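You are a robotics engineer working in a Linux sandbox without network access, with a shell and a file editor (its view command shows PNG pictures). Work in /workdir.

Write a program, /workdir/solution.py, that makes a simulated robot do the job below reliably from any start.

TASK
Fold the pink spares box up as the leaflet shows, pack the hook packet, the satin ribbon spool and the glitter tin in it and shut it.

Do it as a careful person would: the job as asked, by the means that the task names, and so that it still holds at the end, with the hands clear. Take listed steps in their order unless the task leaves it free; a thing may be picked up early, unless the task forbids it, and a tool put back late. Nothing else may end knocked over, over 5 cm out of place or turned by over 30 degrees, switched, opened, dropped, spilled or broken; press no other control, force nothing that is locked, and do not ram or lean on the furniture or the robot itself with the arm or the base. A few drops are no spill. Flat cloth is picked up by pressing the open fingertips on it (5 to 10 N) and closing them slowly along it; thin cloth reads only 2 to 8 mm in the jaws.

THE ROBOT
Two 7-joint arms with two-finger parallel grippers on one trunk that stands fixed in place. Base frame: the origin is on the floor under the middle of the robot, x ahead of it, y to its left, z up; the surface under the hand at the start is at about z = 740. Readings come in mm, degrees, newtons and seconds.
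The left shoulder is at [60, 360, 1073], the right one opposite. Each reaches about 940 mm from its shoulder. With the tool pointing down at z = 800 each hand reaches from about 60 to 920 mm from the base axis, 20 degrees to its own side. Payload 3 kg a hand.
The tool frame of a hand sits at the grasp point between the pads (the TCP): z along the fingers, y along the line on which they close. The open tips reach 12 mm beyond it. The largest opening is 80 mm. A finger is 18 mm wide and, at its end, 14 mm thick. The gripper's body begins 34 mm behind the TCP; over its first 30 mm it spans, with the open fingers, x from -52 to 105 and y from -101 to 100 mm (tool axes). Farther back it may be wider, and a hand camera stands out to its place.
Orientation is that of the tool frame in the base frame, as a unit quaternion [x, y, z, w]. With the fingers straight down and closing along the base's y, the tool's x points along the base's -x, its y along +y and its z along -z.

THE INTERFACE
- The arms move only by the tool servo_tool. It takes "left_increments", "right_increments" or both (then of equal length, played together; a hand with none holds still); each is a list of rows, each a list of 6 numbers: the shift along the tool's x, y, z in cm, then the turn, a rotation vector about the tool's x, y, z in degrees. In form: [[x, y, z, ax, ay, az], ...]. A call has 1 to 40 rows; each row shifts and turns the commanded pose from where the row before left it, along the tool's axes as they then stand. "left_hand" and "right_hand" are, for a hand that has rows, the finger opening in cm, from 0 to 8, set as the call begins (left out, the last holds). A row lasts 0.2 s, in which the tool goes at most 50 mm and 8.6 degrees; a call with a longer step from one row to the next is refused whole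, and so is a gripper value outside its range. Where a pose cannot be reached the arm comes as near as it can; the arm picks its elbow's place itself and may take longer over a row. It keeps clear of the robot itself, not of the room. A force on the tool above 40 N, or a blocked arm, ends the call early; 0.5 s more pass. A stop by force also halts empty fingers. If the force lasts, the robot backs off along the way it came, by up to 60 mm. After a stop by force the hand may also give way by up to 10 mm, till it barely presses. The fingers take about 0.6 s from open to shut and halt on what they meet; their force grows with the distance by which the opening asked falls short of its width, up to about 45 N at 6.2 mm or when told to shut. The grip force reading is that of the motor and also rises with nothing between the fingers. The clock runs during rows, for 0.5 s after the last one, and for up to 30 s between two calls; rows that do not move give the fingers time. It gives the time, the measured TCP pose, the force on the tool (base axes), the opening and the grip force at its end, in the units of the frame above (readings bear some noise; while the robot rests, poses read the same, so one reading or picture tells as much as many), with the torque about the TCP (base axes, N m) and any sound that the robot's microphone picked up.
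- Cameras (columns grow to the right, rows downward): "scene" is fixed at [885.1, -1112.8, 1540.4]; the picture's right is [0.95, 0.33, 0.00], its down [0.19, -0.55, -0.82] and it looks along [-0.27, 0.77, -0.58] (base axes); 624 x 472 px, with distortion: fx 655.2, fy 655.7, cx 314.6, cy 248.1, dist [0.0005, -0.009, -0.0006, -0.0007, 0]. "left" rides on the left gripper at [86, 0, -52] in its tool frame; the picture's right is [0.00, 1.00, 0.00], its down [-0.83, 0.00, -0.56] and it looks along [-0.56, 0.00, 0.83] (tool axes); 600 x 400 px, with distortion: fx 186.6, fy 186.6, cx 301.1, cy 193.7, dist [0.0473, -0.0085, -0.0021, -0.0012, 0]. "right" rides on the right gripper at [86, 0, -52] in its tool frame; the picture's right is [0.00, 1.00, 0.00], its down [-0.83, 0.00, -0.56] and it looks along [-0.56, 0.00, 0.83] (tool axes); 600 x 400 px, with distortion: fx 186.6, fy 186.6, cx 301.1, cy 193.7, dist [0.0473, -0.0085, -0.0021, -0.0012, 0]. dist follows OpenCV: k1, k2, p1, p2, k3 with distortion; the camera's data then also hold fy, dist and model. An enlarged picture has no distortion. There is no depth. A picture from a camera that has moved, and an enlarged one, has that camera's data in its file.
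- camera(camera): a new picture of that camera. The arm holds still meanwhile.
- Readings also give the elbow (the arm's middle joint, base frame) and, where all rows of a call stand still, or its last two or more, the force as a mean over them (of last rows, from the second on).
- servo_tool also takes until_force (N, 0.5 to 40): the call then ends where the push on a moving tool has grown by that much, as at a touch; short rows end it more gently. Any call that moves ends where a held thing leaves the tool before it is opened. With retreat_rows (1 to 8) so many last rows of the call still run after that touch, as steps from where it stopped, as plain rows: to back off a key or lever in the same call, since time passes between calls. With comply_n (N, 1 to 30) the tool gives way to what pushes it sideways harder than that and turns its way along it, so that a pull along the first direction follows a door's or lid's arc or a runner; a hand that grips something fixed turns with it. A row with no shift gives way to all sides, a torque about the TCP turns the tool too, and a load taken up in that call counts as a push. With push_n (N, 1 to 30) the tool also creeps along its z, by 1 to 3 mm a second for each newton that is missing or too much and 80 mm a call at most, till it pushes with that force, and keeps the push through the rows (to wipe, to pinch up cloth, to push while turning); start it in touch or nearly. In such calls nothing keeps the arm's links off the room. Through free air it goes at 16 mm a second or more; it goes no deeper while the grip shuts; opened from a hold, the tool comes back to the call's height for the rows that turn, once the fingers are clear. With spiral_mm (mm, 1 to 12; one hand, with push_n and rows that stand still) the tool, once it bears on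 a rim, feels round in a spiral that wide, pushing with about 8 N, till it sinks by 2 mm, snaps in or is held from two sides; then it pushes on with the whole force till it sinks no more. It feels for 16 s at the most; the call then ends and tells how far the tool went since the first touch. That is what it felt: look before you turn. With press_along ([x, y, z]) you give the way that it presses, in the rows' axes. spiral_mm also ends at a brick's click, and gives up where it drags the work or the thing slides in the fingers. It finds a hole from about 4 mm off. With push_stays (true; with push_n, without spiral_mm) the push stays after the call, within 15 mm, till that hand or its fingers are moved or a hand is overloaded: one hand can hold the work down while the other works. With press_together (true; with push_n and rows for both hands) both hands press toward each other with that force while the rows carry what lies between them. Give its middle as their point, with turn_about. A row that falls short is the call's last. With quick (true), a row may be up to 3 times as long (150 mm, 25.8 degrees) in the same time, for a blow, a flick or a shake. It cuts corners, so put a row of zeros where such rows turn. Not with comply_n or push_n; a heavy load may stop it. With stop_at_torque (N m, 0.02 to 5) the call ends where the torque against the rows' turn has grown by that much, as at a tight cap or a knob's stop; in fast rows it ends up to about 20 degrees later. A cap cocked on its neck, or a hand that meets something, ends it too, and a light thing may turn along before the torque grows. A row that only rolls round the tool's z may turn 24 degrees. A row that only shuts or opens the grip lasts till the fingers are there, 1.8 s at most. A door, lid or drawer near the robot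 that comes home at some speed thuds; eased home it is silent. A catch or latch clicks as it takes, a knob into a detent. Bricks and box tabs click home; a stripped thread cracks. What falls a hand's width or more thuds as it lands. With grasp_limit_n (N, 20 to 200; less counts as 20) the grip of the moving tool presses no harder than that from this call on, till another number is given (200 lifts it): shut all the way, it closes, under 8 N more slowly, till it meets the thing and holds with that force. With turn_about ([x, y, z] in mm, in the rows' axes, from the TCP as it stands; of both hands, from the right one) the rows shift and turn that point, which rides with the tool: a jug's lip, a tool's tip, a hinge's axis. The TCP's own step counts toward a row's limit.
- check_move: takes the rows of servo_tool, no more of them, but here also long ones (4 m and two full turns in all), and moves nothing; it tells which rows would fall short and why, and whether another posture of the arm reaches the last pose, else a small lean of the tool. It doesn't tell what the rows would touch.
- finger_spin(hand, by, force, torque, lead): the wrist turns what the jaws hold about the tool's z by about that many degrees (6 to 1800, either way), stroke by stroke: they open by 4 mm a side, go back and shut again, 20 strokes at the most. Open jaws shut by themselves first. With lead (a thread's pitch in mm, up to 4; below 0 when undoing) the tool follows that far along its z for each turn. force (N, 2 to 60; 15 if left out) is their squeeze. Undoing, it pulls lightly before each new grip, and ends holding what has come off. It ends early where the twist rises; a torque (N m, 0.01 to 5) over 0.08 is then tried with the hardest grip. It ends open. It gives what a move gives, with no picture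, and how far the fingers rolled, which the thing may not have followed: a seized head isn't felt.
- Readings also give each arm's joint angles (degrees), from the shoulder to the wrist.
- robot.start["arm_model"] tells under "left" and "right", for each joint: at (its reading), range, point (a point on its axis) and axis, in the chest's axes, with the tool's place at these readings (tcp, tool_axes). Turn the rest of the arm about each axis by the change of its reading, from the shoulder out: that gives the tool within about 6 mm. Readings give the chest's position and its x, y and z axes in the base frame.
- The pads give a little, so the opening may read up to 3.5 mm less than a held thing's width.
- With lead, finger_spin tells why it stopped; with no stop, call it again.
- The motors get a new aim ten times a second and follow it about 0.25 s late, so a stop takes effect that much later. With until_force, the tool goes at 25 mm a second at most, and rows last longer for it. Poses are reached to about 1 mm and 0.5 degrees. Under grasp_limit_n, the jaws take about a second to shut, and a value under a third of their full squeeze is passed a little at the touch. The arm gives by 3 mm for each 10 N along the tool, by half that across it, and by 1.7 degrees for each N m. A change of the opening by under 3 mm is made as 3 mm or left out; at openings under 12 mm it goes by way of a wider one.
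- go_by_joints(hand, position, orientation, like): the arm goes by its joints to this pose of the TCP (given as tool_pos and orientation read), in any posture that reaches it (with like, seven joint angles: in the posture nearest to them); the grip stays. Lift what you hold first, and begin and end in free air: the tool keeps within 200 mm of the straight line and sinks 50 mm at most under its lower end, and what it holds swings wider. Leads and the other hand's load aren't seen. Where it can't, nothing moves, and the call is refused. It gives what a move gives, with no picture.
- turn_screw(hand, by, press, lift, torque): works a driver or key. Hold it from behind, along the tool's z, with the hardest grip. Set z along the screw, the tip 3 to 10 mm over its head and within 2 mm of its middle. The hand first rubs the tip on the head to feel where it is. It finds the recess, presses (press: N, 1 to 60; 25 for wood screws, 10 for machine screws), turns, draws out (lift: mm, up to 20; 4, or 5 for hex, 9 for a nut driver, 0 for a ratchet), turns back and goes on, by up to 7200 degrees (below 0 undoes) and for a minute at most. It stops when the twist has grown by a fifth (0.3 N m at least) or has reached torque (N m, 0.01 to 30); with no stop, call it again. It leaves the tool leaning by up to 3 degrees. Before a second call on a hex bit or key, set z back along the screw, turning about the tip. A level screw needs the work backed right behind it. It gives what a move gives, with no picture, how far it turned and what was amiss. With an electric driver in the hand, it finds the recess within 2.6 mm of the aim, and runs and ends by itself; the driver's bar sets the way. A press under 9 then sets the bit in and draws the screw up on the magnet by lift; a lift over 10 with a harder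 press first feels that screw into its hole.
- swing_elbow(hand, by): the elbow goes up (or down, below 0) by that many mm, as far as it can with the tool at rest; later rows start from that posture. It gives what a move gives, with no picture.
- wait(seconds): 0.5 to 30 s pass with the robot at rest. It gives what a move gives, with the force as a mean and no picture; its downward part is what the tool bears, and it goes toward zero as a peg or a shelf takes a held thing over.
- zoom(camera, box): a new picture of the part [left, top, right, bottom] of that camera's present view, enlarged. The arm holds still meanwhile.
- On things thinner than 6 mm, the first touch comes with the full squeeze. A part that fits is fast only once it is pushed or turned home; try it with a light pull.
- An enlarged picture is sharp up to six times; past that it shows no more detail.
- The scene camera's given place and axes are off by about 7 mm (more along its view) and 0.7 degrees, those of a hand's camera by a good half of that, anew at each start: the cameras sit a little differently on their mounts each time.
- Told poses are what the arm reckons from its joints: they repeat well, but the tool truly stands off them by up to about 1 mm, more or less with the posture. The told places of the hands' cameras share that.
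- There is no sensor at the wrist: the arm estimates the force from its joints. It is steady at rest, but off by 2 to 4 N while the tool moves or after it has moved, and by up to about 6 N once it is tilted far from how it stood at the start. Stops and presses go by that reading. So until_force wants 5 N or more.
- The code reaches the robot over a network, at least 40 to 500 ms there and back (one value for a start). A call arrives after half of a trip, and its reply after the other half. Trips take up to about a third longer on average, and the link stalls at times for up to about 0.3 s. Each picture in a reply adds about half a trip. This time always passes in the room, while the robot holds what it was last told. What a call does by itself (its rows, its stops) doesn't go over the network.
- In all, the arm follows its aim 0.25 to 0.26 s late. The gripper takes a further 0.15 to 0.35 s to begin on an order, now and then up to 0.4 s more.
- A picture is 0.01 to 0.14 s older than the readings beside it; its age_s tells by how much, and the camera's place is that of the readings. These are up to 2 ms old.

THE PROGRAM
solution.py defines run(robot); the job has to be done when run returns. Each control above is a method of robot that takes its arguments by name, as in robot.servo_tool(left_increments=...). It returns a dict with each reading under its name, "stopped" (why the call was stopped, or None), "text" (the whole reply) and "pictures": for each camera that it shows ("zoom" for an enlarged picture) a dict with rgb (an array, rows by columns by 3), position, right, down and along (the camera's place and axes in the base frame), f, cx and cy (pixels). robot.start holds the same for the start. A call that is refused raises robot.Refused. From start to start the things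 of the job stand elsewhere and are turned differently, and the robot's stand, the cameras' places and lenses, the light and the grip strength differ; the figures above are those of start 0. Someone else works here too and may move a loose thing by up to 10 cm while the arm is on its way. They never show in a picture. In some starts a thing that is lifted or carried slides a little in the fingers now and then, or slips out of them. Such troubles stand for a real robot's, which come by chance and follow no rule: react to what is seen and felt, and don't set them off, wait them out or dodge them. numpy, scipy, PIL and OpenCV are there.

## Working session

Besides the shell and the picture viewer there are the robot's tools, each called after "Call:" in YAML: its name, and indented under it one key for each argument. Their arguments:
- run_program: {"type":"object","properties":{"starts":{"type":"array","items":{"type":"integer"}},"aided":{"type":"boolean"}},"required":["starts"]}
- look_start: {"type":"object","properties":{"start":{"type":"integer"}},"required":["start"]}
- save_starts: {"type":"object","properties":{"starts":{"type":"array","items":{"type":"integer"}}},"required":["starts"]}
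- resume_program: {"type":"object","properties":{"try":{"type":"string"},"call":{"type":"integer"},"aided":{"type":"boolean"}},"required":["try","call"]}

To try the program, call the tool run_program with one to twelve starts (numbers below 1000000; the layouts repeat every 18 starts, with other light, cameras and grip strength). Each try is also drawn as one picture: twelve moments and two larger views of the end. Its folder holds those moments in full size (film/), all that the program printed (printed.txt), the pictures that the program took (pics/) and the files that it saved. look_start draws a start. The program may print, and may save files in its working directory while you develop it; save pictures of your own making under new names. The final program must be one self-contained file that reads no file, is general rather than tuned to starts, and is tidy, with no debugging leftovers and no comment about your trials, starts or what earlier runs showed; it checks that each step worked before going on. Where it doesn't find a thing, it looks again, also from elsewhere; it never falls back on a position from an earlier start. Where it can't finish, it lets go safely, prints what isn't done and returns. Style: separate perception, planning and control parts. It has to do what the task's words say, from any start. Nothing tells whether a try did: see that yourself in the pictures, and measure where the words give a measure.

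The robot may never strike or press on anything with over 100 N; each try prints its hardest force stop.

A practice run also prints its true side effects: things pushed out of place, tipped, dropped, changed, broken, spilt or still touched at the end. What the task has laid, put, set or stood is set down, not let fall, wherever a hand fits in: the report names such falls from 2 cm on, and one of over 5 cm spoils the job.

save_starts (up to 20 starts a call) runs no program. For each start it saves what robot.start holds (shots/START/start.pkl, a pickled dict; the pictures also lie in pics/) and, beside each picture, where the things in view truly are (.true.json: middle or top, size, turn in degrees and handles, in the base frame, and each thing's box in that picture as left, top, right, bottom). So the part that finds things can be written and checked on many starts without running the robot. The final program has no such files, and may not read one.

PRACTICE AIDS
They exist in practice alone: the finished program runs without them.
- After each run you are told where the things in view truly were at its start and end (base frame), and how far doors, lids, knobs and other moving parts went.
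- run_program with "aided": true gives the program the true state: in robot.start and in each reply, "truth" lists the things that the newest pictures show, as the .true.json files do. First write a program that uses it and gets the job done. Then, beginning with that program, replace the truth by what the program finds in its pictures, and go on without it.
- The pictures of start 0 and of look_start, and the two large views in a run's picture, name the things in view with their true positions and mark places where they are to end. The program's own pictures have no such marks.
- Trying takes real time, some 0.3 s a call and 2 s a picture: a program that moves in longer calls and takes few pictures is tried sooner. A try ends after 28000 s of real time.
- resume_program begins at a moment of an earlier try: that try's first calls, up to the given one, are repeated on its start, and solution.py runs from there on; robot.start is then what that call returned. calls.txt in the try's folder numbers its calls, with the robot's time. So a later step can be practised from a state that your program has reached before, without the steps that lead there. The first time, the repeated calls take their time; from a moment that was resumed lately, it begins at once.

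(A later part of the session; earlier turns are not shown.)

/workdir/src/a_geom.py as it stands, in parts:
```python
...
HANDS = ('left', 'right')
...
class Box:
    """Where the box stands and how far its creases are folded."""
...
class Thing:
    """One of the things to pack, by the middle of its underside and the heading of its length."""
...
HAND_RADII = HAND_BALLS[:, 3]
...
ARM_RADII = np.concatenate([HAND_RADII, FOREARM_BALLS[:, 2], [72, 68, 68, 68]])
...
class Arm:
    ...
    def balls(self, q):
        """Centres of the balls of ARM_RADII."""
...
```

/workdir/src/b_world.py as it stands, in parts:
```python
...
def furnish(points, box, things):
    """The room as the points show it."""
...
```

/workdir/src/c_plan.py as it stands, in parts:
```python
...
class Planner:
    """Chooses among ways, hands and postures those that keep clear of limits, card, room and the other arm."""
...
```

```bash
cd /workdir; cat dev/h.py dev/cl.sh dev/state.py dev/fake.py dev/s5.py; grep -n "class Pad" -A62 dev/c_plan_v3.py
```

```text
# ---- practice harness
import pickle, time, traceback, base64, zlib
np.set_printoptions(precision=1,suppress=True,linewidth=250)
NAMES={'left side':'side-','right side':'side+','left front ear':'front ear-','right front ear':'front ear+','left back ear':'back ear-','right back ear':'back ear+','front wall':'front','wall top':'top','inner wall':'inner','back wall':'back','lid':'lid','lid flap':'flap','left lid wing':'wing-','right lid wing':'wing+'}
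def short(n): return n.replace('front ear','fe').replace('back ear','be').replace('side','s').replace('wing','w')
def iv(v): return '['+' '.join(f'{x:.0f}' for x in np.ravel(v))+']'
class Spy:
    def __init__(s,robot): s.r=robot; s.start=dict(robot.start); s.Refused=robot.Refused; s.T={}; s.fresh={}; s.n=0; s.t=0; s.take(robot.start); s.t0=time.time(); s.pics={}
    def take(s,r):
        tr=r.get('truth'); s.t=r.get('time',s.t)
        if tr:
            things=tr['things'] if isinstance(tr,dict) and 'things' in tr else tr
            if isinstance(things,dict): things=[t for v in things.values() for t in (v['things'] if isinstance(v,dict) else v)]
            s.fresh={}
            for t in things:
                n=t['name'].replace('pink spares box ',''); s.T[NAMES.get(n,n)]=t; s.fresh[NAMES.get(n,n)]=t
    def angles(s): return {k:t['now'] for k,t in s.fresh.items() if 'now' in t}
    def ang(s): return ' '.join(f'{short(k)}={v:.0f}' for k,v in sorted(s.angles().items()) if abs(v)>1.5)
    def box(s,angles):
        if 'pink spares box' not in s.fresh: return None
        t=s.fresh['pink spares box']; b=Box(*t['centre'][:2],t['yaw'],{**angles,**s.angles()}); A=[];B=[]
        for n,(R,tt) in panel_frames(b.angles).items():
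            if n in s.fresh and n in('side+','side-','front','back','lid','flap') and (PANELS[n].parent=='base' or PANELS[n].parent in s.fresh): A.append((R@PANELS[n].hinge+tt)[:2]); B.append(s.fresh[n]['pivot'][:2])
        if len(A)>=2:
            A=np.array(A+[[0,0]]);B=np.array(B+[t['centre'][:2]]); a=A-A.mean(0); c=B-B.mean(0)
            yaw=np.degrees(np.arctan2((a[:,0]*c[:,1]-a[:,1]*c[:,0]).sum(),(a*c).sum())); o=B.mean(0)-rot(Z,yaw)[:2,:2]@A.mean(0); b=Box(*o,yaw,b.angles)
        return b
    def __getattr__(s,name):
        f=getattr(s.r,name)
        def call(**k):
            s.n+=1
            try: r=f(**k)
            except s.Refused as e:
                s.say(name,'REFUSED',str(e)[:90]); raise
            s.take(r)
            if name not in('camera','zoom','check_move'):
                h=k.get('hand') or ('left' if 'left_increments' in k else 'right'); bx=s.T.get('pink spares box',{})
                odd=((r['stopped'] or '').replace('the force on the tool passed its limit','F').split('(the readings')[0][:110]+' '.join(kk[:30]+':'+str(v)[:90] for kk,v in r.items() if 'out of reach' in kk or kk=='heard'))
                print(s.n,f"{r['time']:.0f}s",name[:2],h[0],len(k.get(h+'_increments',[])),iv(s.job.box.from_world(np.array(r[h+'_tool_pos'])) if s.job.box else r[h+'_tool_pos']),'F',iv(s.job.box.R.T@r[h+'_ft_force'] if s.job.box else 0),f"w{r[h+'_grip_width']:.0f}",odd,'|',iv([*bx.get('centre',[0,0])[:2],bx.get('yaw',0)]),s.ang(),file=open('calls.log','a'))
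                if odd: s.say('!',h[0],odd)
            return r
        return call
    def say(s,*a):
        for f in('log.txt','calls.log'): print(f'#{s.n} {s.t:.0f}s',*a,file=open(f,'a'))
def plain(b): return None if b is None else (*b.origin[:2],b.yaw,dict(b.angles),b.origin[2])
def keep(**k): pickle.dump(k,open('data.pkl','ab'))
def wrap(cls,name):
    def deco(f):
        old=getattr(cls,name); setattr(cls,name,lambda *a,**k:f(old,*a,**k))
    return deco
def run(robot):
    spy=Spy(robot); say=spy.say
    if 'STATE' in globals(): S=pickle.loads(zlib.decompress(base64.b64decode(STATE))); spy.start={**S['start'],**spy.start}; spy.n=S['n']
    job=spy.job=Job(spy); cloud=[]; keep(kind='start',start={k:v for k,v in spy.start.items() if k not in('pictures','truth')})
    @wrap(Eyes,'view')
    def _(old,E,hand):
        r=E.hands.note(spy.camera(camera=hand)); pic=r['pictures'][hand]; v=View(pic,E.mounts[hand],E.planner.bulk(E.hands.reading)); v.n=spy.n; v.truth=spy.angles(); v.true=spy.box({})
        keep(kind='view',n=spy.n,hand=hand,pic={**pic,'rgb':cv2.imencode('.jpg',pic['rgb'],[cv2.IMWRITE_JPEG_QUALITY,98,cv2.IMWRITE_JPEG_SAMPLING_FACTOR,cv2.IMWRITE_JPEG_SAMPLING_FACTOR_444])[1]},reading={k:x for k,x in E.hands.reading.items() if k[:4] in('left','righ')},true=plain(v.true),things={k:spy.fresh[k] for k in SHAPES if k in spy.fresh})
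        return v
    @wrap(Eyes,'track')
    def _(old,E,hands,creases=()):
        exp=E.box; th=dict(E.planner.room.things); views=old(E,hands,creases); [say('  thing moved',k[:4],iv(t.foot[:2]),iv(spy.T[k]['centre'])) for k,t in E.planner.room.things.items() if t is not th[k] and k in spy.T]; est=E.box; A={k:x for v in views for k,x in v.truth.items()}; tb=next((v.true for v in views if v.true),None); tb=tb and tb.changed({**exp.angles,**A})
        keep(kind='track',views=[v.n for v in views],expected=plain(exp),creases=list(creases),true=plain(tb),seen=A,mounts=E.mounts,est=plain(est))
        off=est.apart(tb) if tb else 0; bad=[k for k in set(creases)|set(A) if k in A and abs(A[k]-est.angles.get(k,0))>7]
        if creases or off>3.5 or est.apart(exp)>5: say('  see',''.join(h[0] for h in hands),f'moved {est.apart(exp):.0f} off {off:.1f} fit {misfit(views,est):.2f}',*[f"{short(k)} {est.angles.get(k,0):.0f}/{A.get(k,np.nan):.0f}" for k in list(creases)[:3]+[k for k in bad if k not in list(creases)[:3]]])
        if CHEAT and tb: E.box=(est if off<3.5 else tb).changed(tb.angles)
        return views
    @wrap(Eyes,'map_room')
    def _(old,E,sets,views):
        global furnish
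        f=furnish
        def g(p,*a): cloud[:]=[p[np.unique(np.round(p/4),axis=0,return_index=True)[1]].astype(np.float32)]; return f(p,*a)
        furnish=g; old(E,sets,views); furnish=f; tb=spy.box({})
        say('room',len(views),f'off {E.box.apart(tb) if tb else -1:.1f}',iv([*E.box.origin[:2],E.box.yaw]),*[k[0]+iv(t.foot[:2]-spy.T.get(k,{'centre':np.zeros(3)})['centre'][:2]) for k,t in E.planner.room.things.items()],len(E.planner.room.fixtures))
        pickle.dump(({k:v for k,v in spy.start.items() if k not in('pictures','truth')},cloud[0],plain(E.box)[:3],{k:(t.foot,t.yaw) for k,t in E.planner.room.things.items()}),open('world.pkl','wb'))
    @wrap(Eyes,'spot')
    def _(old,E,views,name,middle,half):
        ok=old(E,views,name,middle,half); t=E.planner.room.things.get(name); say('  spot',name[:4],ok,*([iv(t.foot[:2]),iv(spy.T[name]['centre']) if name in spy.T else ''] if ok else [])); keep(kind='spot',views=[v.n for v in views],name=name,middle=middle); return ok
    @wrap(Eyes,'in_box')
    def _(old,E,views,name):
        t=old(E,views,name); say('  in box',name[:4],t and iv(t.foot[:2]),iv(E.box.from_world(np.array(spy.T[name]['centre'],float))) if name in spy.T else ''); keep(kind='in_box',views=[v.n for v in views],name=name,box=plain(E.box)); return t
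    @wrap(Job,'make')
    def _(old,J,stroke): say(stroke.what.upper()); return old(J,stroke)
    @wrap(Job,'follow')
    def _(old,J,c,out):
        h=J.hands.holding; ok=old(J,c,out); say(f'  {"ok" if ok else "FAILED"} {c.hand[0]} cost {c.cost:.0f}',*(['hold',iv(h.legs[0].keys[-1].p[:2]),iv(10*h.legs[0].keys[-1].R[:,0])] if h else [])); return ok
    @wrap(Hands,'travel')
    def _(old,H,hand,*a):
        ok=old(H,hand,*a)
        if not ok:
            P=H.planner; say('  NO WAY',hand,iv(P.clearance(hand,np.array([H.joints(hand),a[0]]),H.joints(other(hand)),a[1])),iv(H.joints(hand)),iv(a[0]),iv(H.joints(other(hand))))
        return ok
    @wrap(Planner,'better_place')
    def _(old,P,box,strain):
        t=time.time(); m=old(P,box,strain)
        if m or time.time()-t>15: say('MOVE',*([iv(m[0][:2]),m[1]] if m else ['none']),f'{time.time()-t:.0f}s')
        return m
    @wrap(Planner,'transfer')
    def _(old,P,*a):
        r=old(P,*a); spy.transfer=r; return r
    @wrap(Job,'pick')
    def _(old,J,name):
        say('PICK',name); r=old(J,name); say('  ',r and r[:2],f'cost {spy.transfer.cost:.0f}',r and J.hands.width(r[0])); return r
    count=[0]
    def step(old,J,what):
        count[0]+=1
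        if 'STATE' in globals() and count[0]<S['count']: return
        if count[0]>LAST: raise Unfinished('practice stop')
        H=J.hands; h=H.holding
        keep(kind='state',n=spy.n,count=count[0],start={k:v for k,v in spy.start.items() if k not in('pictures','truth')},mounts=J.eyes.mounts,box=plain(J.box),cloud=cloud[0],flat=spy.flat,things={k:(t.foot,t.yaw) for k,t in J.planner.room.things.items()},packed={k:(t.foot,t.yaw) for k,t in J.packed.items()},layout=J.layout,aim=H.aim,holding=h and h.hand,reading={k:x for k,x in H.reading.items() if k[:4] in('left','righ')})
        print(f'#{spy.n} step {count[0]} real {time.time()-spy.t0:.0f}',file=open('calls.log','a')); return old(J,what)
    wrap(Job,'do')(step); wrap(Job,'pack')(step)
    @wrap(Eyes,'survey')
    def _(old,E):
        if 'STATE' not in globals():
            ok=old(E); spy.flat=(plain(E.box),{k:(t.foot,t.yaw) for k,t in E.planner.room.things.items()}) if ok else None; return ok
        J=job; E.mounts=S['mounts']; E.box=Box(*S['box']); cloud[:]=[S['cloud']]; spy.flat=S['flat']; T=lambda d:{k:Thing(k,*v) for k,v in d.items()}
        J.planner.room=furnish(S['cloud'].astype(float),Box(*S['flat'][0]),T(S['flat'][1])); J.planner.room.things=T(S['things']); J.packed=T(S['packed']); J.layout=S['layout']; J.hands.aim=S['aim']; J.hands.reading={**S['reading'],**J.hands.reading}
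        if S['holding']: J.hands.holding=Choice(0,S['holding'],[Leg([Key(np.zeros(3),np.eye(3),{})],0,{'hold':20})],J.hands.joints(S['holding'])[None]); J.hands.let_go(J.box)
        return True
    try: job.run(); say('DONE',spy.ang())
    except (Unfinished,robot.Refused) as e: say('UNFINISHED',e); print('unfinished',e)
    except Exception: say('CRASH',traceback.format_exc()[-900:])
    job.withdraw(); say('end real',round(time.time()-spy.t0))
# cl.sh RUN from to [drop-regex]
grep -v '^#' runs/$1/calls.log | awk -v a=$2 -v b=$3 '$1>=a&&$1<=b' | sed -E -e "s/(${4:-be|s})[+-]=[-0-9]* *//g" -e 's/stopped in row/SIR/; s/\((right|left) hand\)//; s/ [0-9]+s / /; s/ se / /; s/  \| / /' | cut -c1-130
import sys,pickle,zlib,base64
f=open(f'/workdir/runs/{sys.argv[1]}/data.pkl','rb')
while True:
    d=pickle.load(f)
    if d['kind']=='state' and d['count']==int(sys.argv[2]): break
print('STATE=',base64.b64encode(zlib.compress(pickle.dumps(d)))); print('resume at call',d['n'],file=sys.stderr)
"""kinematic stand-in for smoke tests of the control flow: python3 dev/fake.py N (needs dev/worlds/N.pkl)"""
import sys,pickle,json,os,numpy as np
os.makedirs(f'/tmp/fk{sys.argv[1]}',exist_ok=True); os.chdir(f'/tmp/fk{sys.argv[1]}'); [open(f,'w') for f in('log.txt','calls.log','data.pkl')]
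G={}; exec(compile(open('/workdir/solution.py').read(),'solution.py','exec'),G); Rot=G['Rotation']; n=sys.argv[1]
st,P,b,th=pickle.load(open(f'/workdir/dev/worlds/{n}.pkl','rb'))
class Fake:
    class Refused(Exception): pass
    def __init__(s):
        s.start={**st,'pictures':pickle.load(open(f'/workdir/shots/{n}/start.pkl','rb'))['pictures']}
        s.A={h:G['Arm'](s.start,h) for h in('left','right')}; s.q={h:s.A[h].zero.copy() for h in s.A}; s.t=0; s.cmd={h:s.fk(h) for h in s.A}; s.w={h:80. for h in s.A}; s.grip=0
    def fk(s,h): p,R,_,_=s.A[h].forward(s.q[h][None]); return p[0],R[0]
    def rep(s,**k):
        r={k:v for k,v in s.start.items() if k not in('pictures','arm_model')}; r.update(time=s.t,heard='click',stopped=None,**k)
        for h in s.A: p,R=s.fk(h); r.update({h+'_tool_pos':p.tolist(),h+'_orientation':Rot.from_matrix(R).as_quat().tolist(),h+'_joint angles':s.q[h].tolist(),h+'_grip_width':s.w[h]})
        return r
    def servo_tool(s,**k):
        json.dumps(k)
        for h in s.A:
            rows=k.get(h+'_increments')
            if not rows: continue
            assert len(rows)<=40
            if h+'_hand' in k: assert 0<=k[h+'_hand']<=8; s.w[h]=k[h+'_hand']*10 or (s.w[h]-(20 if s.w[h] in(80,58,70,61) else 11) if k.get('grasp_limit_n')==24 else 0)
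            for r in np.array(rows):
                assert np.linalg.norm(r[:3])<=5*(3 if k.get('quick') else 1) and np.linalg.norm(r[3:])<=8.6*(3 if k.get('quick') else 1),r
                p,R=s.cmd[h]; s.cmd[h]=(p+R@r[:3]*10,R@Rot.from_rotvec(r[3:],degrees=True).as_matrix())
                q,e=s.A[h].inverse(s.cmd[h][0][None],s.cmd[h][1][None],s.q[h][None],5); s.q[h]=q[0]; s.t+=.2
                if e[0]>2: s.cmd[h]=s.fk(h); return s.rep(**{h+' hand out of reach':str(q.round())})
        s.t+=.7; return s.rep()
    def go_by_joints(s,hand,position,orientation,like):
        s.t+=2+np.abs(np.array(like)-s.q[hand]).max()/50; s.q[hand]=np.array(like); s.cmd[hand]=s.fk(hand); return s.rep()
    def wait(s,seconds): s.t+=seconds; return s.rep()
    def camera(s,camera): return s.rep(pictures=s.start['pictures'])
G['GIVE']*=0; box=G['Box'](*b)
G.update(follow_box=lambda v,b,c:b,search_box=lambda *a:box,fit_box=lambda v,b,*a,**k:(b,),mismatch=lambda v,b:0,stereo_points=lambda v:0,confirmed=lambda c:P,
  find_thing=lambda v,name,m,half,cell,free:(G['Thing'](name,*th[name]),1))
G['Eyes'].in_box=lambda E,v,name:E.robot.transfer.slots[0][1]
f=Fake(); G['run'](f); print(open('log.txt').read())
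"""offline plan check on surveyed rooms: python3 dev/s5.py N.."""
import sys,pickle,time,os
exec(''.join(open(f'/workdir/src/{f}').read() for f in('a_geom.py','b_see.py','b_world.py','c_plan.py')))
np.set_printoptions(precision=0,suppress=True)
def world(n):
    st,P,b,th=pickle.load(open(f'/workdir/dev/worlds/{n}.pkl','rb')); b=Box(*b); pl=Planner(st); pl.room=furnish(P,b,{k:Thing(k,*v) for k,v in th.items()}); return pl,b
LOUD=int(os.environ.get('LOUD',99))
def parts(pl,b,c):
    arm=pl.arms[c.hand]; B=arm.balls(c.postures); keys=[k for l in c.legs for k in l.keys]; n=len(HAND_RADII)
    card=min((distance_to_card(b.from_world(x[:n]),k.angles or b.angles)-HAND_RADII).min() for x,k in zip(B,keys)); m=np.minimum(c.postures-arm.low,arm.high-c.postures).min(0)
    return f'{c.cost:.0f} card{card:.0f} tab{(B[...,2]-ARM_RADII).min()-740:.0f} mar{arm.margin(c.postures).min():.0f}j{m.argmin()+1} room{(pl.room.distance(B)-ARM_RADII).min():.0f}'
def explain(pl,b,p):
    g=gap_between(pl.arms[p.work.hand].balls(p.work.postures),pl.arms[p.hold.hand].balls(p.hold.postures[-1:]))[0]
    return f'<gap{g:.0f} W {parts(pl,b,p.work)} H {parts(pl,b,p.hold)} {p.hold.legs[0].keys[-1].p[:2]}>'
def walk(n):
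    pl,b=world(n); out=[]; t=time.time()
    def step(S):
        nonlocal b
        S=list(itertools.dropwhile(lambda s:b.angles.get(s.crease,0)>=s.least,S))
        t0=time.time(); m=pl.better_place(b,lambda bb,lim:pl.strain(bb,S,lim))
        if m: b=b.changed(shift=m[0],turn=m[1]); out.append(f'MOVE{m[0][:2]}{m[1]}({m[2].cost:.0f})')
        for s in S:
            p=pl.pair(b,s.ways(b.angles),s.holds); out.append(f"{s.crease.replace('front ear','fe').replace('back ear','be') if s is S[0] else ''}:{p.cost:.0f}{p.work.hand[0] if p.work else ''}"+(explain(pl,b,p) if p.cost>LOUD and p.work else '')); b=b.changed(s.leaves)
        if time.time()-t0>15: out.append(f'[{time.time()-t0:.0f}s]')
    for S in folding_steps(): step(S)
    packed=[]; lay=0
    for k in SHAPES:
        r=pl.transfer(b,pl.room.things[k],packed,lay)
        if r.grip is None: out.append(k+' NO SLOT'); continue
        c,g,pick,slots=r; lay=g.across if k==PACKET else lay; packed.append(slots[0][1]); del pl.room.things[k]
        out.append(f'{k[:4]}:{pick.cost:.0f}+{c-pick.cost:.0f}{pick.hand[0]}/{g.across},{g.lean},s{slots[0][0]:.0f}')
    step(SHUT); print(n,*out,f'{time.time()-t:.0f}s',flush=True)
if __name__=='__main__':
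    for n in sys.argv[1:]: walk(n)
72:class Pad:
73-    """The rubber pad of the outer finger of open jaws, as it works on the panel beyond a crease."""
74-
75-    def __init__(self, crease, flip, sway, folded):
76-        self.crease, self.flip, self.folded = crease, flip, folded
77-        self.upright = leaned(pointing_down(flip * crease.out), crease.along, sway)
78-
79-    def at(self, point, tilt, angle):
80-        R = leaned(self.upright, self.crease.out, tilt)
81-        return key(point, R, vec(low_corner(R), self.flip * WIDE / 2, TIP), self.folded(angle))
82-
83-    def by_edge(self, steps):
84-        """Keys at (distance out, height) from the foot of the flat panel's edge."""
85-        edge = self.crease.face(0, self.crease.length)
86-        return [self.at(edge + out * self.crease.out + height * Z, 4, 0) for out, height in steps]
87-
88-    def prise(self, squeeze):
89-        """Takes the flat panel up a little by friction on its edge, which leaves it standing clear of the table."""
90-        steps = [(8, 8), (8, 2), (8, -1), (7, -1), (3, -1), (0, -1), (-squeeze / 2, -1), (-squeeze, -1), (-squeeze, -1)]
91-        steps += [(-squeeze - height ** 2 / 70, height) for height in (1, 3, 6, 10, 14, 18)]
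92-        steps += [(0, 14), (6, 8), (6, 2), (5, -0.5), (2, -0.5), (-2, -0.5), (-squeeze - 1.5, -0.5)]
93-        return [Leg(self.by_edge([(12, HOVER), (8, 22)]), WIDE), Leg(self.by_edge(steps))]
94-
95-    def push(self, angles, lean, squeeze):
96-        """Pushes the raised panel over: first by its edge, then with the fingertip on its face."""
97-        crease, keys = self.crease, []
98-        for angle in angles:
99-            tilt = np.interp(angle, (15, 70, 140, 165), (4, lean, lean, min(lean, 10)))
100-            depth = np.interp(angle, (7, 35, 70), (6, 7, 13))
101-            if angle < 90 - tilt:
102-                point = crease.face(angle, crease.length) - depth * (rot(crease.along, -tilt) @ Z)
103-            else:
104-                point = crease.face(angle, crease.length - depth)
105-                point = point - max(FINGER * np.sin(np.radians(angle + tilt - 180)), 0) * crease.direction(angle + 90)
106-            keys.append(self.at(point - np.interp(angle, (35, 70, 110), (squeeze + 2, 3, 6)) * crease.out, tilt, angle))
107-        return keys
108-
109-
110-def fold_over_ways(name, angles, shifts, sways, leans, peak, dwell, squeeze=4.5):
111-    """Ways to lift a flat panel and fold it far over, so that it springs back to about upright."""
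112-    ways = []
113-    for shift, flip, sway, lean in itertools.product(shifts, (1, -1), sways, leans):
114-        pad = Pad(Crease(name, shift), flip, sway, lambda angle: {**angles, name: angle})
115-        back = pad.push(np.linspace(peak, 0.54 * peak - 8, 6)[1:], lean, squeeze)
116-        legs = pad.prise(squeeze) + [Leg(pad.push([7, 10, 14, *np.linspace(19, peak, 20)], lean, squeeze), None, {'dwell': dwell}),
117-                                     Leg(back + [raised(back[-1], 45), raised(back[-1], HOVER - 30)])]
118-        ways.append(Way(abs(sway) / 10 + abs(shift) / 40 + lean / 30, legs))
119-    return ways
120-
121-
122-def steer_legs(name, spot, reach, flip, states, back, dwell):
123-    """Grips a standing panel at a spot, the fingers along reach (both as on the flat blank), and steers it."""
124-    held = np.column_stack([np.cross(flip * Z, reach), flip * Z, reach])
125-
126-    def at(state, short=0.0):
127-        R, t = panel_frames(state)[name]
128-        return Key(R @ (spot - short * reach) + t, R @ held, state)
129-
130-    start, end = at(states[0]), at(back[-1])
131-    return [Leg([raised(at(states[0], 35), 60), at(states[0], 35), start], 34), Leg([start], 0, {'grasp_limit_n': 20}),
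132-            Leg([at(s) for s in states[1:]], None, {'dwell': dwell}), Leg([at(s) for s in back]), Leg([end], 30),
133-            Leg([at(back[-1], 35), raised(at(back[-1], 35), 60)])]
134-
```

```bash
cd /workdir; ls runs | tail -12; for s in $(ls runs | grep ^064); do echo == $s; grep -n LEVER runs/$s/log.txt; sh dev/cl.sh $s 0 999 | tail -32 | cut -c1-110; done | head -150
```

```text
061_start9
062_start10
062_start12
062_start14
062_start16
063_start10
063_start12
063_start16
064_start10
064_start12
064_start14
064_start16
== 064_start10
3:#40 63s LEVER (28, 13, 0, (42, 60))
33 r 5 [-0 -50 160] F [-1 1 -2] w80 [592 -163 76] 
35 go r 0 [-0 -50 160] F [-0 -0 -2] w80 [592 -163 76] 
36 r 23 [63 50 190] F [1 0 -2] w80 [592 -163 76] 
38 go r 0 [63 49 190] F [0 1 -2] w80 [592 -163 76] 
39 r 6 [0 90 190] F [-1 -2 -1] w80 [592 -163 76] 
41 r 6 [-134 86 304] F [-2 -1 -1] w80 [592 -163 76] 
42 go r 0 [-134 85 304] F [-0 1 -1] w80 [592 -163 76] 
43 r 3 [-179 113 348] F [-2 -2 -1] w80 [592 -163 76] 
44 go l 0 [415 267 346] F [1 0 -2] w80 [592 -163 76] 
45 l 13 [65 104 140] F [-1 0 -1] w80 [592 -163 76] 
47 l 8 [45 104 17] F [-1 -0 -0] w80 [592 -163 76] 
48 l 4 [45 102 16] F [2 9 28] w80 [593 -164 76] 
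49 l 3 [45 102 16] F [-0 1 27] w80 [593 -164 76] 
50 r 12 [0 -143 140] F [0 -3 -1] w80 [593 -164 76] 
52 r 4 [0 -139 37] F [-1 -0 -1] w80 [593 -164 76] 
53 r 5 [0 -134 15] F [-1 -2 0] w80 [593 -164 76] 
54 r 4 [-0 -133 15] F [1 -10 -2] w80 [593 -164 76] 
55 r 5 [-4 -127 18] F [-3 -23 -0] w80 [588 -164 75] 
56 r 3 [-4 -122 37] F [-7 -18 4] w80 [588 -164 75] inner=13 top=12
57 r 3 [-3 -110 52] F [-8 -14 8] w80 [588 -164 75] inner=38 top=12
58 r 7 [-2 -101 59] F [-7 -8 6] w80 [588 -164 75] inner=52 top=11
59 wa r 0 [-2 -101 59] F [-7 -7 6] w80 [588 -164 75] inner=54 top=10
60 r 6 [0 -136 140] F [-2 -0 -2] w80 [589 -164 75] inner=26
63 r 3 [2 -149 139] F [-2 -0 -2] w80 [589 -164 75] inner=26
64 go r 0 [1 -151 139] F [0 0 -2] w80 [589 -164 75] inner=26
65 r 8 [-1 -190 138] F [-1 -1 -1] w80 [589 -164 75] inner=26
67 r 6 [0 -189 13] F [-1 -1 0] w0 [589 -164 75] inner=26
68 r 22 [-2 -123 53] F [-1 -32 21] w0 [588 -164 75] front=38 inner=38 top=7
69 wa r 0 [-2 -122 53] F [-2 -31 21] w0 [587 -164 75] front=37 inner=39 top=7
70 r 10 [-0 -152 143] F [-1 0 -2] w0 [589 -164 75] front=17 inner=29
73 r 12 [-178 108 347] F [-2 -1 -1] w0 [589 -164 75] front=17
74 l 6 [66 103 125] F [-2 -1 -3] w80 [589 -164 75] front=17
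== 064_start12
3:#42 78s LEVER (24, 13, 0, (42, 60))
38 go r 0 [-0 -49 160] F [-0 0 1] w80 [577 -263 79] 
39 r 23 [64 49 190] F [-0 -1 -0] w80 [577 -263 79] 
41 r 6 [0 90 190] F [-0 1 0] w80 [577 -263 79] 
43 r 5 [-131 71 278] F [1 -1 1] w80 [577 -263 79] 
44 go r 0 [-130 71 278] F [0 -0 1] w80 [577 -263 79] 
45 r 4 [-201 105 347] F [1 -0 0] w80 [577 -263 79] 
46 l 12 [184 83 217] F [-0 -1 1] w80 [577 -263 79] 
47 go l 0 [184 83 218] F [-1 -0 -1] w80 [577 -263 79] 
48 l 5 [64 104 139] F [-0 0 2] w80 [577 -263 79] 
50 l 8 [45 104 16] F [0 1 3] w80 [577 -263 79] 
51 l 4 [44 103 16] F [5 7 26] w80 [578 -264 79] 
52 l 3 [44 103 16] F [-1 -2 26] w80 [578 -264 79] 
53 go r 0 [-201 104 347] F [-0 0 0] w80 [578 -264 79] 
54 r 12 [0 -142 140] F [2 0 0] w80 [578 -264 79] 
56 r 4 [1 -140 37] F [1 -1 1] w80 [578 -264 79] 
57 r 5 [0 -134 15] F [0 -2 2] w80 [578 -264 79] 
58 r 4 [-0 -131 15] F [1 -8 -1] w80 [578 -264 78] 
59 r 5 [-3 -126 18] F [-0 -20 -1] w80 [573 -264 78] 
60 r 3 [-3 -122 35] F [-3 -18 3] w80 [573 -264 78] inner=12 top=12
61 r 3 [-3 -111 51] F [-3 -12 8] w80 [573 -264 78] inner=32 top=14
62 r 7 [-2 -101 59] F [-4 -7 6] w80 [573 -264 78] inner=49 top=13
63 wa r 0 [-2 -100 59] F [-4 -7 6] w80 [573 -264 78] inner=51 top=11
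64 r 6 [-0 -137 139] F [1 1 2] w80 [573 -264 78] inner=25
67 r 3 [2 -148 139] F [1 -0 1] w80 [574 -264 78] inner=25
68 go r 0 [2 -149 138] F [2 0 -1] w80 [574 -264 78] inner=25
69 r 8 [1 -190 137] F [0 -1 -1] w80 [574 -264 78] inner=25
71 r 6 [0 -190 13] F [0 -0 0] w0 [574 -264 78] inner=25
72 r 22 [-1 -121 50] F [-0 -31 19] w0 [572 -264 78] front=34 inner=42 top=7
73 wa r 0 [-1 -121 50] F [-1 -31 19] w0 [571 -264 78] front=33 inner=43 top=7
74 r 10 [0 -152 141] F [1 1 -1] w0 [573 -264 78] front=15 inner=32
77 r 12 [-200 99 346] F [0 0 -1] w0 [573 -264 78] front=15
78 l 6 [68 104 127] F [0 -2 -1] w80 [573 -263 78] front=15
== 064_start14
3:#43 84s LEVER (26, 13, 0.5, (42, 60))
53 l 4 [1 -140 36] F [-1 -2 1] w80 [461 -176 -146] 
54 l 5 [0 -135 15] F [-1 -4 4] w80 [461 -176 -146] 
55 l 4 [0 -132 14] F [-0 -8 5] w80 [461 -176 -146] 
56 l 5 [-0 -128 14] F [-1 -24 10] w80 [463 -178 -146] 
57 l 3 [-2 -125 27] F [-3 -23 3] w80 [465 -180 -146] inner=8 top=7
58 l 3 [-2 -116 45] F [-3 -20 7] w80 [465 -180 -146] inner=24 top=14
59 l 7 [-1 -108 54] F [-3 -11 5] w80 [465 -180 -146] inner=38 top=13
60 wa r 0 [51 110 15] F [4 11 28] w80 [465 -180 -146] inner=39 top=13
61 l 6 [0 -139 139] F [-0 -1 -1] w80 [465 -179 -146] inner=17
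64 l 10 [-227 -336 312] F [-1 -1 0] w80 [465 -179 -146] 
65 go l 0 [-227 -338 311] F [-0 -3 0] w80 [465 -179 -146] 
66 l 4 [-248 -418 346] F [-0 -1 -1] w80 [465 -179 -146] 
67 r 6 [52 104 15] F [1 -0 3] w80 SIR 2 : F at 40 N [463 -179 -146] 
68 r 6 [54 101 133] F [1 1 0] w80 [462 -177 -146] 
69 r 4 [-52 105 140] F [1 0 -0] w80 [462 -177 -146] 
71 r 8 [-52 104 15] F [0 1 2] w80 [462 -177 -146] 
72 r 4 [-53 105 15] F [9 -1 29] w80 [463 -177 -146] 
73 r 3 [-53 105 15] F [4 -1 27] w80 [463 -177 -146] 
74 l 3 [-236 -377 325] F [-1 -2 -0] w80 [463 -177 -146] 
75 go l 0 [-236 -377 325] F [0 -1 -0] w80 [463 -177 -146] 
76 l 11 [0 -189 137] F [-1 -1 0] w80 [463 -177 -146] inner=17
78 l 6 [-0 -189 13] F [0 -1 -0] w0 [463 -177 -146] inner=17
79 l 22 [1 -117 39] F [-1 -2 1] w0 SIR 22 : F at 40 N [478 -198 -145] front=21 inner=41 top=5
80 r 4 [-56 116 15] F [11 -0 28] w80 [478 -199 -145] front=21 inner=41 top=5
81 r 3 [-56 115 15] F [4 14 29] w80 [478 -197 -145] front=21 inner=43 top=5
82 l 4 [0 -107 37] F [-1 -7 3] w0 [478 -197 -145] front=19 inner=55 top=8
83 wa r 0 [-56 114 15] F [4 14 29] w80 [478 -197 -145] front=19 inner=55 top=8
84 l 10 [-0 -153 143] F [-1 -1 -1] w0 [477 -197 -145] front=11 inner=30
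87 l 10 [-235 -360 309] F [-1 -1 -1] w0 [477 -196 -145] front=11
88 go l 0 [-235 -358 308] F [-2 -1 0] w0 [477 -196 -145] front=11
89 l 4 [-257 -437 347] F [-0 -0 0] w0 [477 -196 -145] front=11
90 r 6 [-49 80 127] F [-1 2 0] w80 [474 -195 -145] front=10
== 064_start16
3:#44 76s LEVER (28, 16, 1, (36, 60))
40 r 8 [70 20 190] F [-3 -1 -2] w80 [641 -159 38] 
42 go r 0 [70 20 190] F [-1 0 0] w80 [641 -159 38] 
43 r 26 [-0 90 190] F [-1 0 -1] w80 [641 -159 38] 
45 r 8 [-202 8 330] F [1 0 -0] w80 [641 -159 38] 
46 go r 0 [-202 8 331] F [1 -0 0] w80 [641 -159 38] 
47 r 3 [-249 11 346] F [1 2 1] w80 [641 -159 38] 
48 go l 0 [131 492 347] F [1 -1 1] w80 [641 -159 38] 
49 l 13 [52 104 141] F [1 -1 2] w80 [641 -159 38] 
51 l 8 [52 105 16] F [0 -1 1] w80 [641 -160 38] 
52 l 4 [53 102 15] F [-2 7 28] w80 [642 -160 38] 
53 l 3 [53 102 15] F [1 -4 26] w80 [642 -160 38] 
54 r 12 [-0 -142 140] F [1 -0 -1] w80 [642 -160 38] 
56 r 4 [-0 -140 37] F [1 1 0] w80 [642 -160 38] 
57 r 5 [-1 -134 15] F [1 -2 1] w80 [642 -160 38] 
58 r 4 [-1 -130 15] F [1 -9 1] w80 [642 -160 38] 
59 r 5 [-4 -124 15] F [-3 -23 2] w80 [637 -156 38] 
60 r 3 [-4 -120 32] F [-3 -24 6] w80 [637 -156 37] inner=11 top=10
61 r 3 [-4 -111 48] F [-8 -18 12] w80 [637 -156 37] inner=31 top=12
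62 r 7 [-2 -95 60] F [-7 -10 11] w80 [638 -156 38] inner=58 top=9
63 wa r 0 [-2 -95 60] F [-6 -9 11] w80 [638 -156 38] inner=61 top=7
64 r 6 [-0 -133 139] F [0 1 -1] w80 [640 -157 38] inner=31
67 r 3 [1 -144 138] F [1 0 -1] w80 [640 -157 38] inner=31
68 go r 0 [2 -145 139] F [-2 2 -0] w80 [640 -157 38] inner=31
69 r 8 [1 -189 142] F [2 1 -2] w80 [640 -157 38] inner=31
71 r 6 [0 -189 17] F [-0 1 -1] w0 [640 -157 38] inner=31
72 r 22 [-1 -124 47] F [-2 -32 17] w0 [639 -156 38] front=30 inner=45 top=8
73 wa r 0 [-1 -124 47] F [-2 -30 16] w0 [638 -155 38] front=30 inner=45 top=8
74 r 10 [-0 -152 141] F [1 -1 -1] w0 [640 -157 38] front=12 inner=33
77 r 2 [-2 -152 147] F [1 1 1] w0 [640 -157 38] front=12 inner=33
78 go r 0 [-3 -153 147] F [-1 -0 0] w0 [640 -157 38] front=12 inner=33
79 r 11 [-250 6 346] F [1 1 -0] w0 [640 -157 38] front=12
80 l 6 [50 105 127] F [0 -0 0] w80 [638 -157 38] front=12
```

```bash
cd /workdir
grep -n "would meet" runs/062_start1[26]/calls.log | cut -c1-260; grep -n "" runs/062_start16/log.txt | sed -n '60,200p' | cut -c1-170 | tail -62
```

```text
runs/062_start12/calls.log:473:476 1002s se r 7 [-97 190 116] F [2 -2 -1] w62 right hand out of reach, appro:row 7 (row 7: the arm would meet the other arm; short by 24.0 mm and 0.0 degrees) | [547 -251 76] be+=83 be-=84 fe+=90 inner=96 s+=89 s-=89 w+=22 w-=23
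runs/062_start12/calls.log:474:#476 1002s ! r right hand out of reach, appro:row 7 (row 7: the arm would meet the other arm; short by 24.0 mm and 0.0 degrees)
runs/062_start12/calls.log:475:477 1003s se r 3 [-96 190 116] F [1 -1 -1] w62 right hand out of reach, appro:row 1 (row 1: the arm would meet the other arm; short by 8.0 mm and 0.0 degrees) | [547 -251 76] be+=83 be-=84 fe+=90 inner=96 s+=89 s-=89 w+=22 w-=23
runs/062_start12/calls.log:476:#477 1003s ! r right hand out of reach, appro:row 1 (row 1: the arm would meet the other arm; short by 8.0 mm and 0.0 degrees)
runs/062_start12/calls.log:481:480 1035s se r 6 [-98 188 116] F [2 -1 -1] w62 right hand out of reach, appro:row 1 (row 1: the arm would meet the other arm; short by 21.0 mm and 1.0 degrees) | [547 -251 76] be+=83 be-=84 fe+=90 inner=96 s+=89 s-=89 w+=22 w-=23
runs/062_start12/calls.log:482:#480 1035s ! r right hand out of reach, appro:row 1 (row 1: the arm would meet the other arm; short by 21.0 mm and 1.0 degrees)
runs/062_start12/calls.log:483:481 1036s se r 6 [-98 188 116] F [2 -1 -1] w62 right hand out of reach, appro:row 1 (row 1: the arm would meet the other arm; short by 22.0 mm and 1.0 degrees) | [547 -251 76] be+=83 be-=84 fe+=90 inner=96 s+=89 s-=89 w+=22 w-=23
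runs/062_start12/calls.log:484:#481 1036s ! r right hand out of reach, appro:row 1 (row 1: the arm would meet the other arm; short by 22.0 mm and 1.0 degrees)
runs/062_start16/calls.log:655:651 1401s se l 10 [29 211 170] F [1 1 1] w0 left hand out of reach, approa:row 10 (row 10: the arm would meet the other arm; short by 10.0 mm and 0.0 degrees) | [571 -38 128] be-=85 flap=57 front=90 fe+=90 fe-=90 inner=88 lid=6 s
runs/062_start16/calls.log:656:#651 1401s ! l left hand out of reach, approa:row 10 (row 10: the arm would meet the other arm; short by 10.0 mm and 0.0 degrees)
runs/062_start16/calls.log:657:652 1402s se l 3 [30 211 172] F [1 1 1] w0 left hand out of reach, approa:row 1 (row 1: the arm would meet the other arm; short by 7.0 mm and 0.0 degrees) | [571 -38 128] be-=85 flap=57 front=90 fe+=90 fe-=90 inner=88 lid=6 s-=90
runs/062_start16/calls.log:658:#652 1402s ! l left hand out of reach, approa:row 1 (row 1: the arm would meet the other arm; short by 7.0 mm and 0.0 degrees)
60:#381 761s   ok r cost 9 hold [52 104] [10 -0 0]
61:#383 761s   see lr moved 1 off 1.0 fit 0.04 front 87/89 top 91/90 inner 90/89
62:#383 761s TURN THE BACK EAR+ IN
63:#402 808s   ok r cost 1 hold [-42 212] [-7 7 -3]
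64:#404 808s   see lr moved 4 off 1.1 fit 0.03 be+ 85/82
65:#404 808s TURN THE BACK EAR- IN
66:#412 824s   see l moved 6 off 3.1 fit 0.02
67:#424 856s   ok r cost 0 hold [45 215] [7 7 0]
68:#426 856s   see lr moved 2 off 1.2 fit 0.05 be- 85/85
69:#426 856s PRISE UP THE WING+
70:#450 908s   ok l cost 3 hold [-41 150] [7 -4 6]
71:#452 908s   see lr moved 1 off 1.4 fit 0.02 w+ 21/24
72:#452 908s MOVE [0 0] 18 11s
73:#458 932s   see r moved 5 off 4.0 fit 0.02
74:#463 942s   ok r cost 0
75:#464 942s PRISE UP THE WING-
76:#467 950s   see l moved 5 off 2.2 fit 0.02
77:#483 981s   ok r cost 6 hold [42 189] [-4 -7 6]
78:#485 981s   see lr moved 4 off 1.0 fit 0.03 w- 18/21
79:#485 981s MOVE [50 87] 40 210s
80:#494 1029s   see r moved 3 off 3.7 fit 0.02
81:#499 1039s   ok r cost 0
82:#500 1039s PRISE UP THE FLAP
83:#500 1039s MOVE [0 60] 40 163s
84:#504 1078s   see l moved 6 off 4.9 fit 0.02
85:#509 1088s   ok l cost 0
86:#510 1088s   see l moved 4 off 4.8 fit 0.03
87:#510 1088s PRISE UP THE FLAP
88:#528 1123s   ok r cost 10 hold [32 146] [7 -7 -3]
89:#530 1123s   see lr moved 4 off 4.5 fit 0.03 flap 24/24
90:#530 1123s FOLD THE FLAP OVER
91:#547 1170s   ok l cost 5 hold [-35 171] [0 8 6]
92:#549 1170s   see lr moved 2 off 1.6 fit 0.04 flap 59/57
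93:#549 1170s FOLD THE WING- OVER
94:#563 1202s   see r moved 5 off 4.7 fit 0.03
95:#567 1220s   ok r cost 0 hold [38 152] [8 -5 -3]
96:#569 1220s   see lr moved 2 off 1.7 fit 0.04 w- 94/91
97:#569 1220s FOLD THE WING+ OVER
98:#588 1267s   ok l cost 1 hold [-38 152] [-8 -5 -3]
99:#590 1267s   see lr moved 2 off 2.0 fit 0.02 w+ 87/90
100:#590 1267s MOVE [-30 0] 0 7s
101:#603 1302s   ok l cost 0
102:#604 1302s LIFT THE BACK WALL
103:#620 1336s   ok r cost 0 hold [66 -62] [10 -0 0]
104:#622 1336s   see lr moved 2 off 3.2 fit 0.04 back 24/nan
105:#622 1336s STAND THE BACK WALL UP
106:#626 1346s MOVE [15 -26] 0 2s
107:#634 1360s   ok l cost 0
108:#635 1360s STAND THE BACK WALL UP
109:#651 1401s ! l left hand out of reach, approa:row 10 (row 10: the arm would meet the other arm; short by 10.0 mm and 0.0 degrees)
110:#652 1402s ! l left hand out of reach, approa:row 1 (row 1: the arm would meet the other arm; short by 7.0 mm and 0.0 degrees)
111:#652 1402s   FAILED l cost 7 hold [-65 -62] [8 -0 6]
112:#654 1402s   see lr moved 13 off 12.2 fit 0.03 back 36/nan w- 90/80
113:#658 1414s STAND THE BACK WALL UP
114:#660 1417s   see r moved 13 off 5.9 fit 0.06 back 20/34
115:#670 1437s   see l moved 4 off 8.3 fit 0.06
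116:#674 1453s   ok l cost 1 hold [-65 -62] [-8 0 -6]
117:#676 1453s   see lr moved 17 off 17.0 fit 0.03 back 39/nan
118:#680 1464s PICK hook packet
119:#680 1464s MOVE none 142s
120:#680 1464s UNFINISHED the hook packet cannot be reached, or has no room in the box
121:#682 1499s end real 2976
```

```bash
cd /workdir; cat > dev/ld.py <<'E'
"""helpers for offline work on a run's data.pkl"""
import sys,pickle,time,os
exec(''.join(open(f'/workdir/src/{f}').read() for f in('a_geom.py','b_see.py','b_world.py','c_plan.py')))
np.set_printoptions(precision=1,suppress=True,linewidth=200)
def load(run):
    f=open(f'/workdir/runs/{run}/data.pkl','rb'); D=[]
    while True:
        try: D.append(pickle.load(f))
        except EOFError: return D
def world(n):
    st,P,b,th=pickle.load(open(f'/workdir/dev/worlds/{n}.pkl','rb')); b=Box(*b); pl=Planner(st); pl.room=furnish(P,b,{k:Thing(k,*v) for k,v in th.items()}); return pl,b
E
cat > /tmp/q.py <<'E'
exec(open('/workdir/dev/ld.py').read())
for run,ns in(('062_start12',range(474,484)),('062_start16',range(650,656))):
    D=load(run); pl=Planner(D[0]['start'])
    for d in D:
        if d['kind']=='view' and d['n'] in ns:
            r=d['reading']; B=[pl.arms[h].balls(np.array([r[h+'_joint angles']]))[0] for h in HANDS]
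            G=np.linalg.norm(B[0][:,None]-B[1],axis=-1)-ARM_RADII[:,None]-ARM_RADII
            o=np.dstack(np.unravel_index(np.argsort(G.ravel())[:4],G.shape))[0]
            print(run,d['n'],[(int(i),int(j),round(G[i,j])) for i,j in o],len(HAND_RADII), r['left_joint angles'],r['right_joint angles'])
E
python3 /tmp/q.py
```

```text
062_start12 478 [(34, 27, 12), (34, 16, 18), (35, 34, 37), (34, 9, 38)] 32 [47.3, 46.1, 5.5, 99.2, 34.6, 54.0, 42.5] [-20.3, -15.0, 35.7, 170.1, 31.2, 33.5, -0.8]
062_start12 479 [(34, 27, 12), (34, 16, 18), (35, 34, 37), (34, 9, 38)] 32 [47.3, 46.1, 5.5, 99.2, 34.6, 54.0, 42.5] [-20.3, -15.0, 35.7, 170.1, 31.2, 33.5, -0.8]
062_start16 653 [(31, 41, 13), (30, 41, 32), (31, 44, 54), (29, 41, 57)] 32 [65.9, 27.2, -2.8, 105.1, -27.2, 57.9, -57.8] [-5.6, 56.0, 33.2, 84.2, 4.5, 59.4, 63.5]
062_start16 654 [(31, 41, 13), (30, 41, 32), (31, 44, 54), (29, 41, 57)] 32 [65.9, 27.2, -2.8, 105.1, -27.2, 57.9, -57.8] [-5.6, 56.0, 33.2, 84.2, 4.5, 59.4, 63.5]
```

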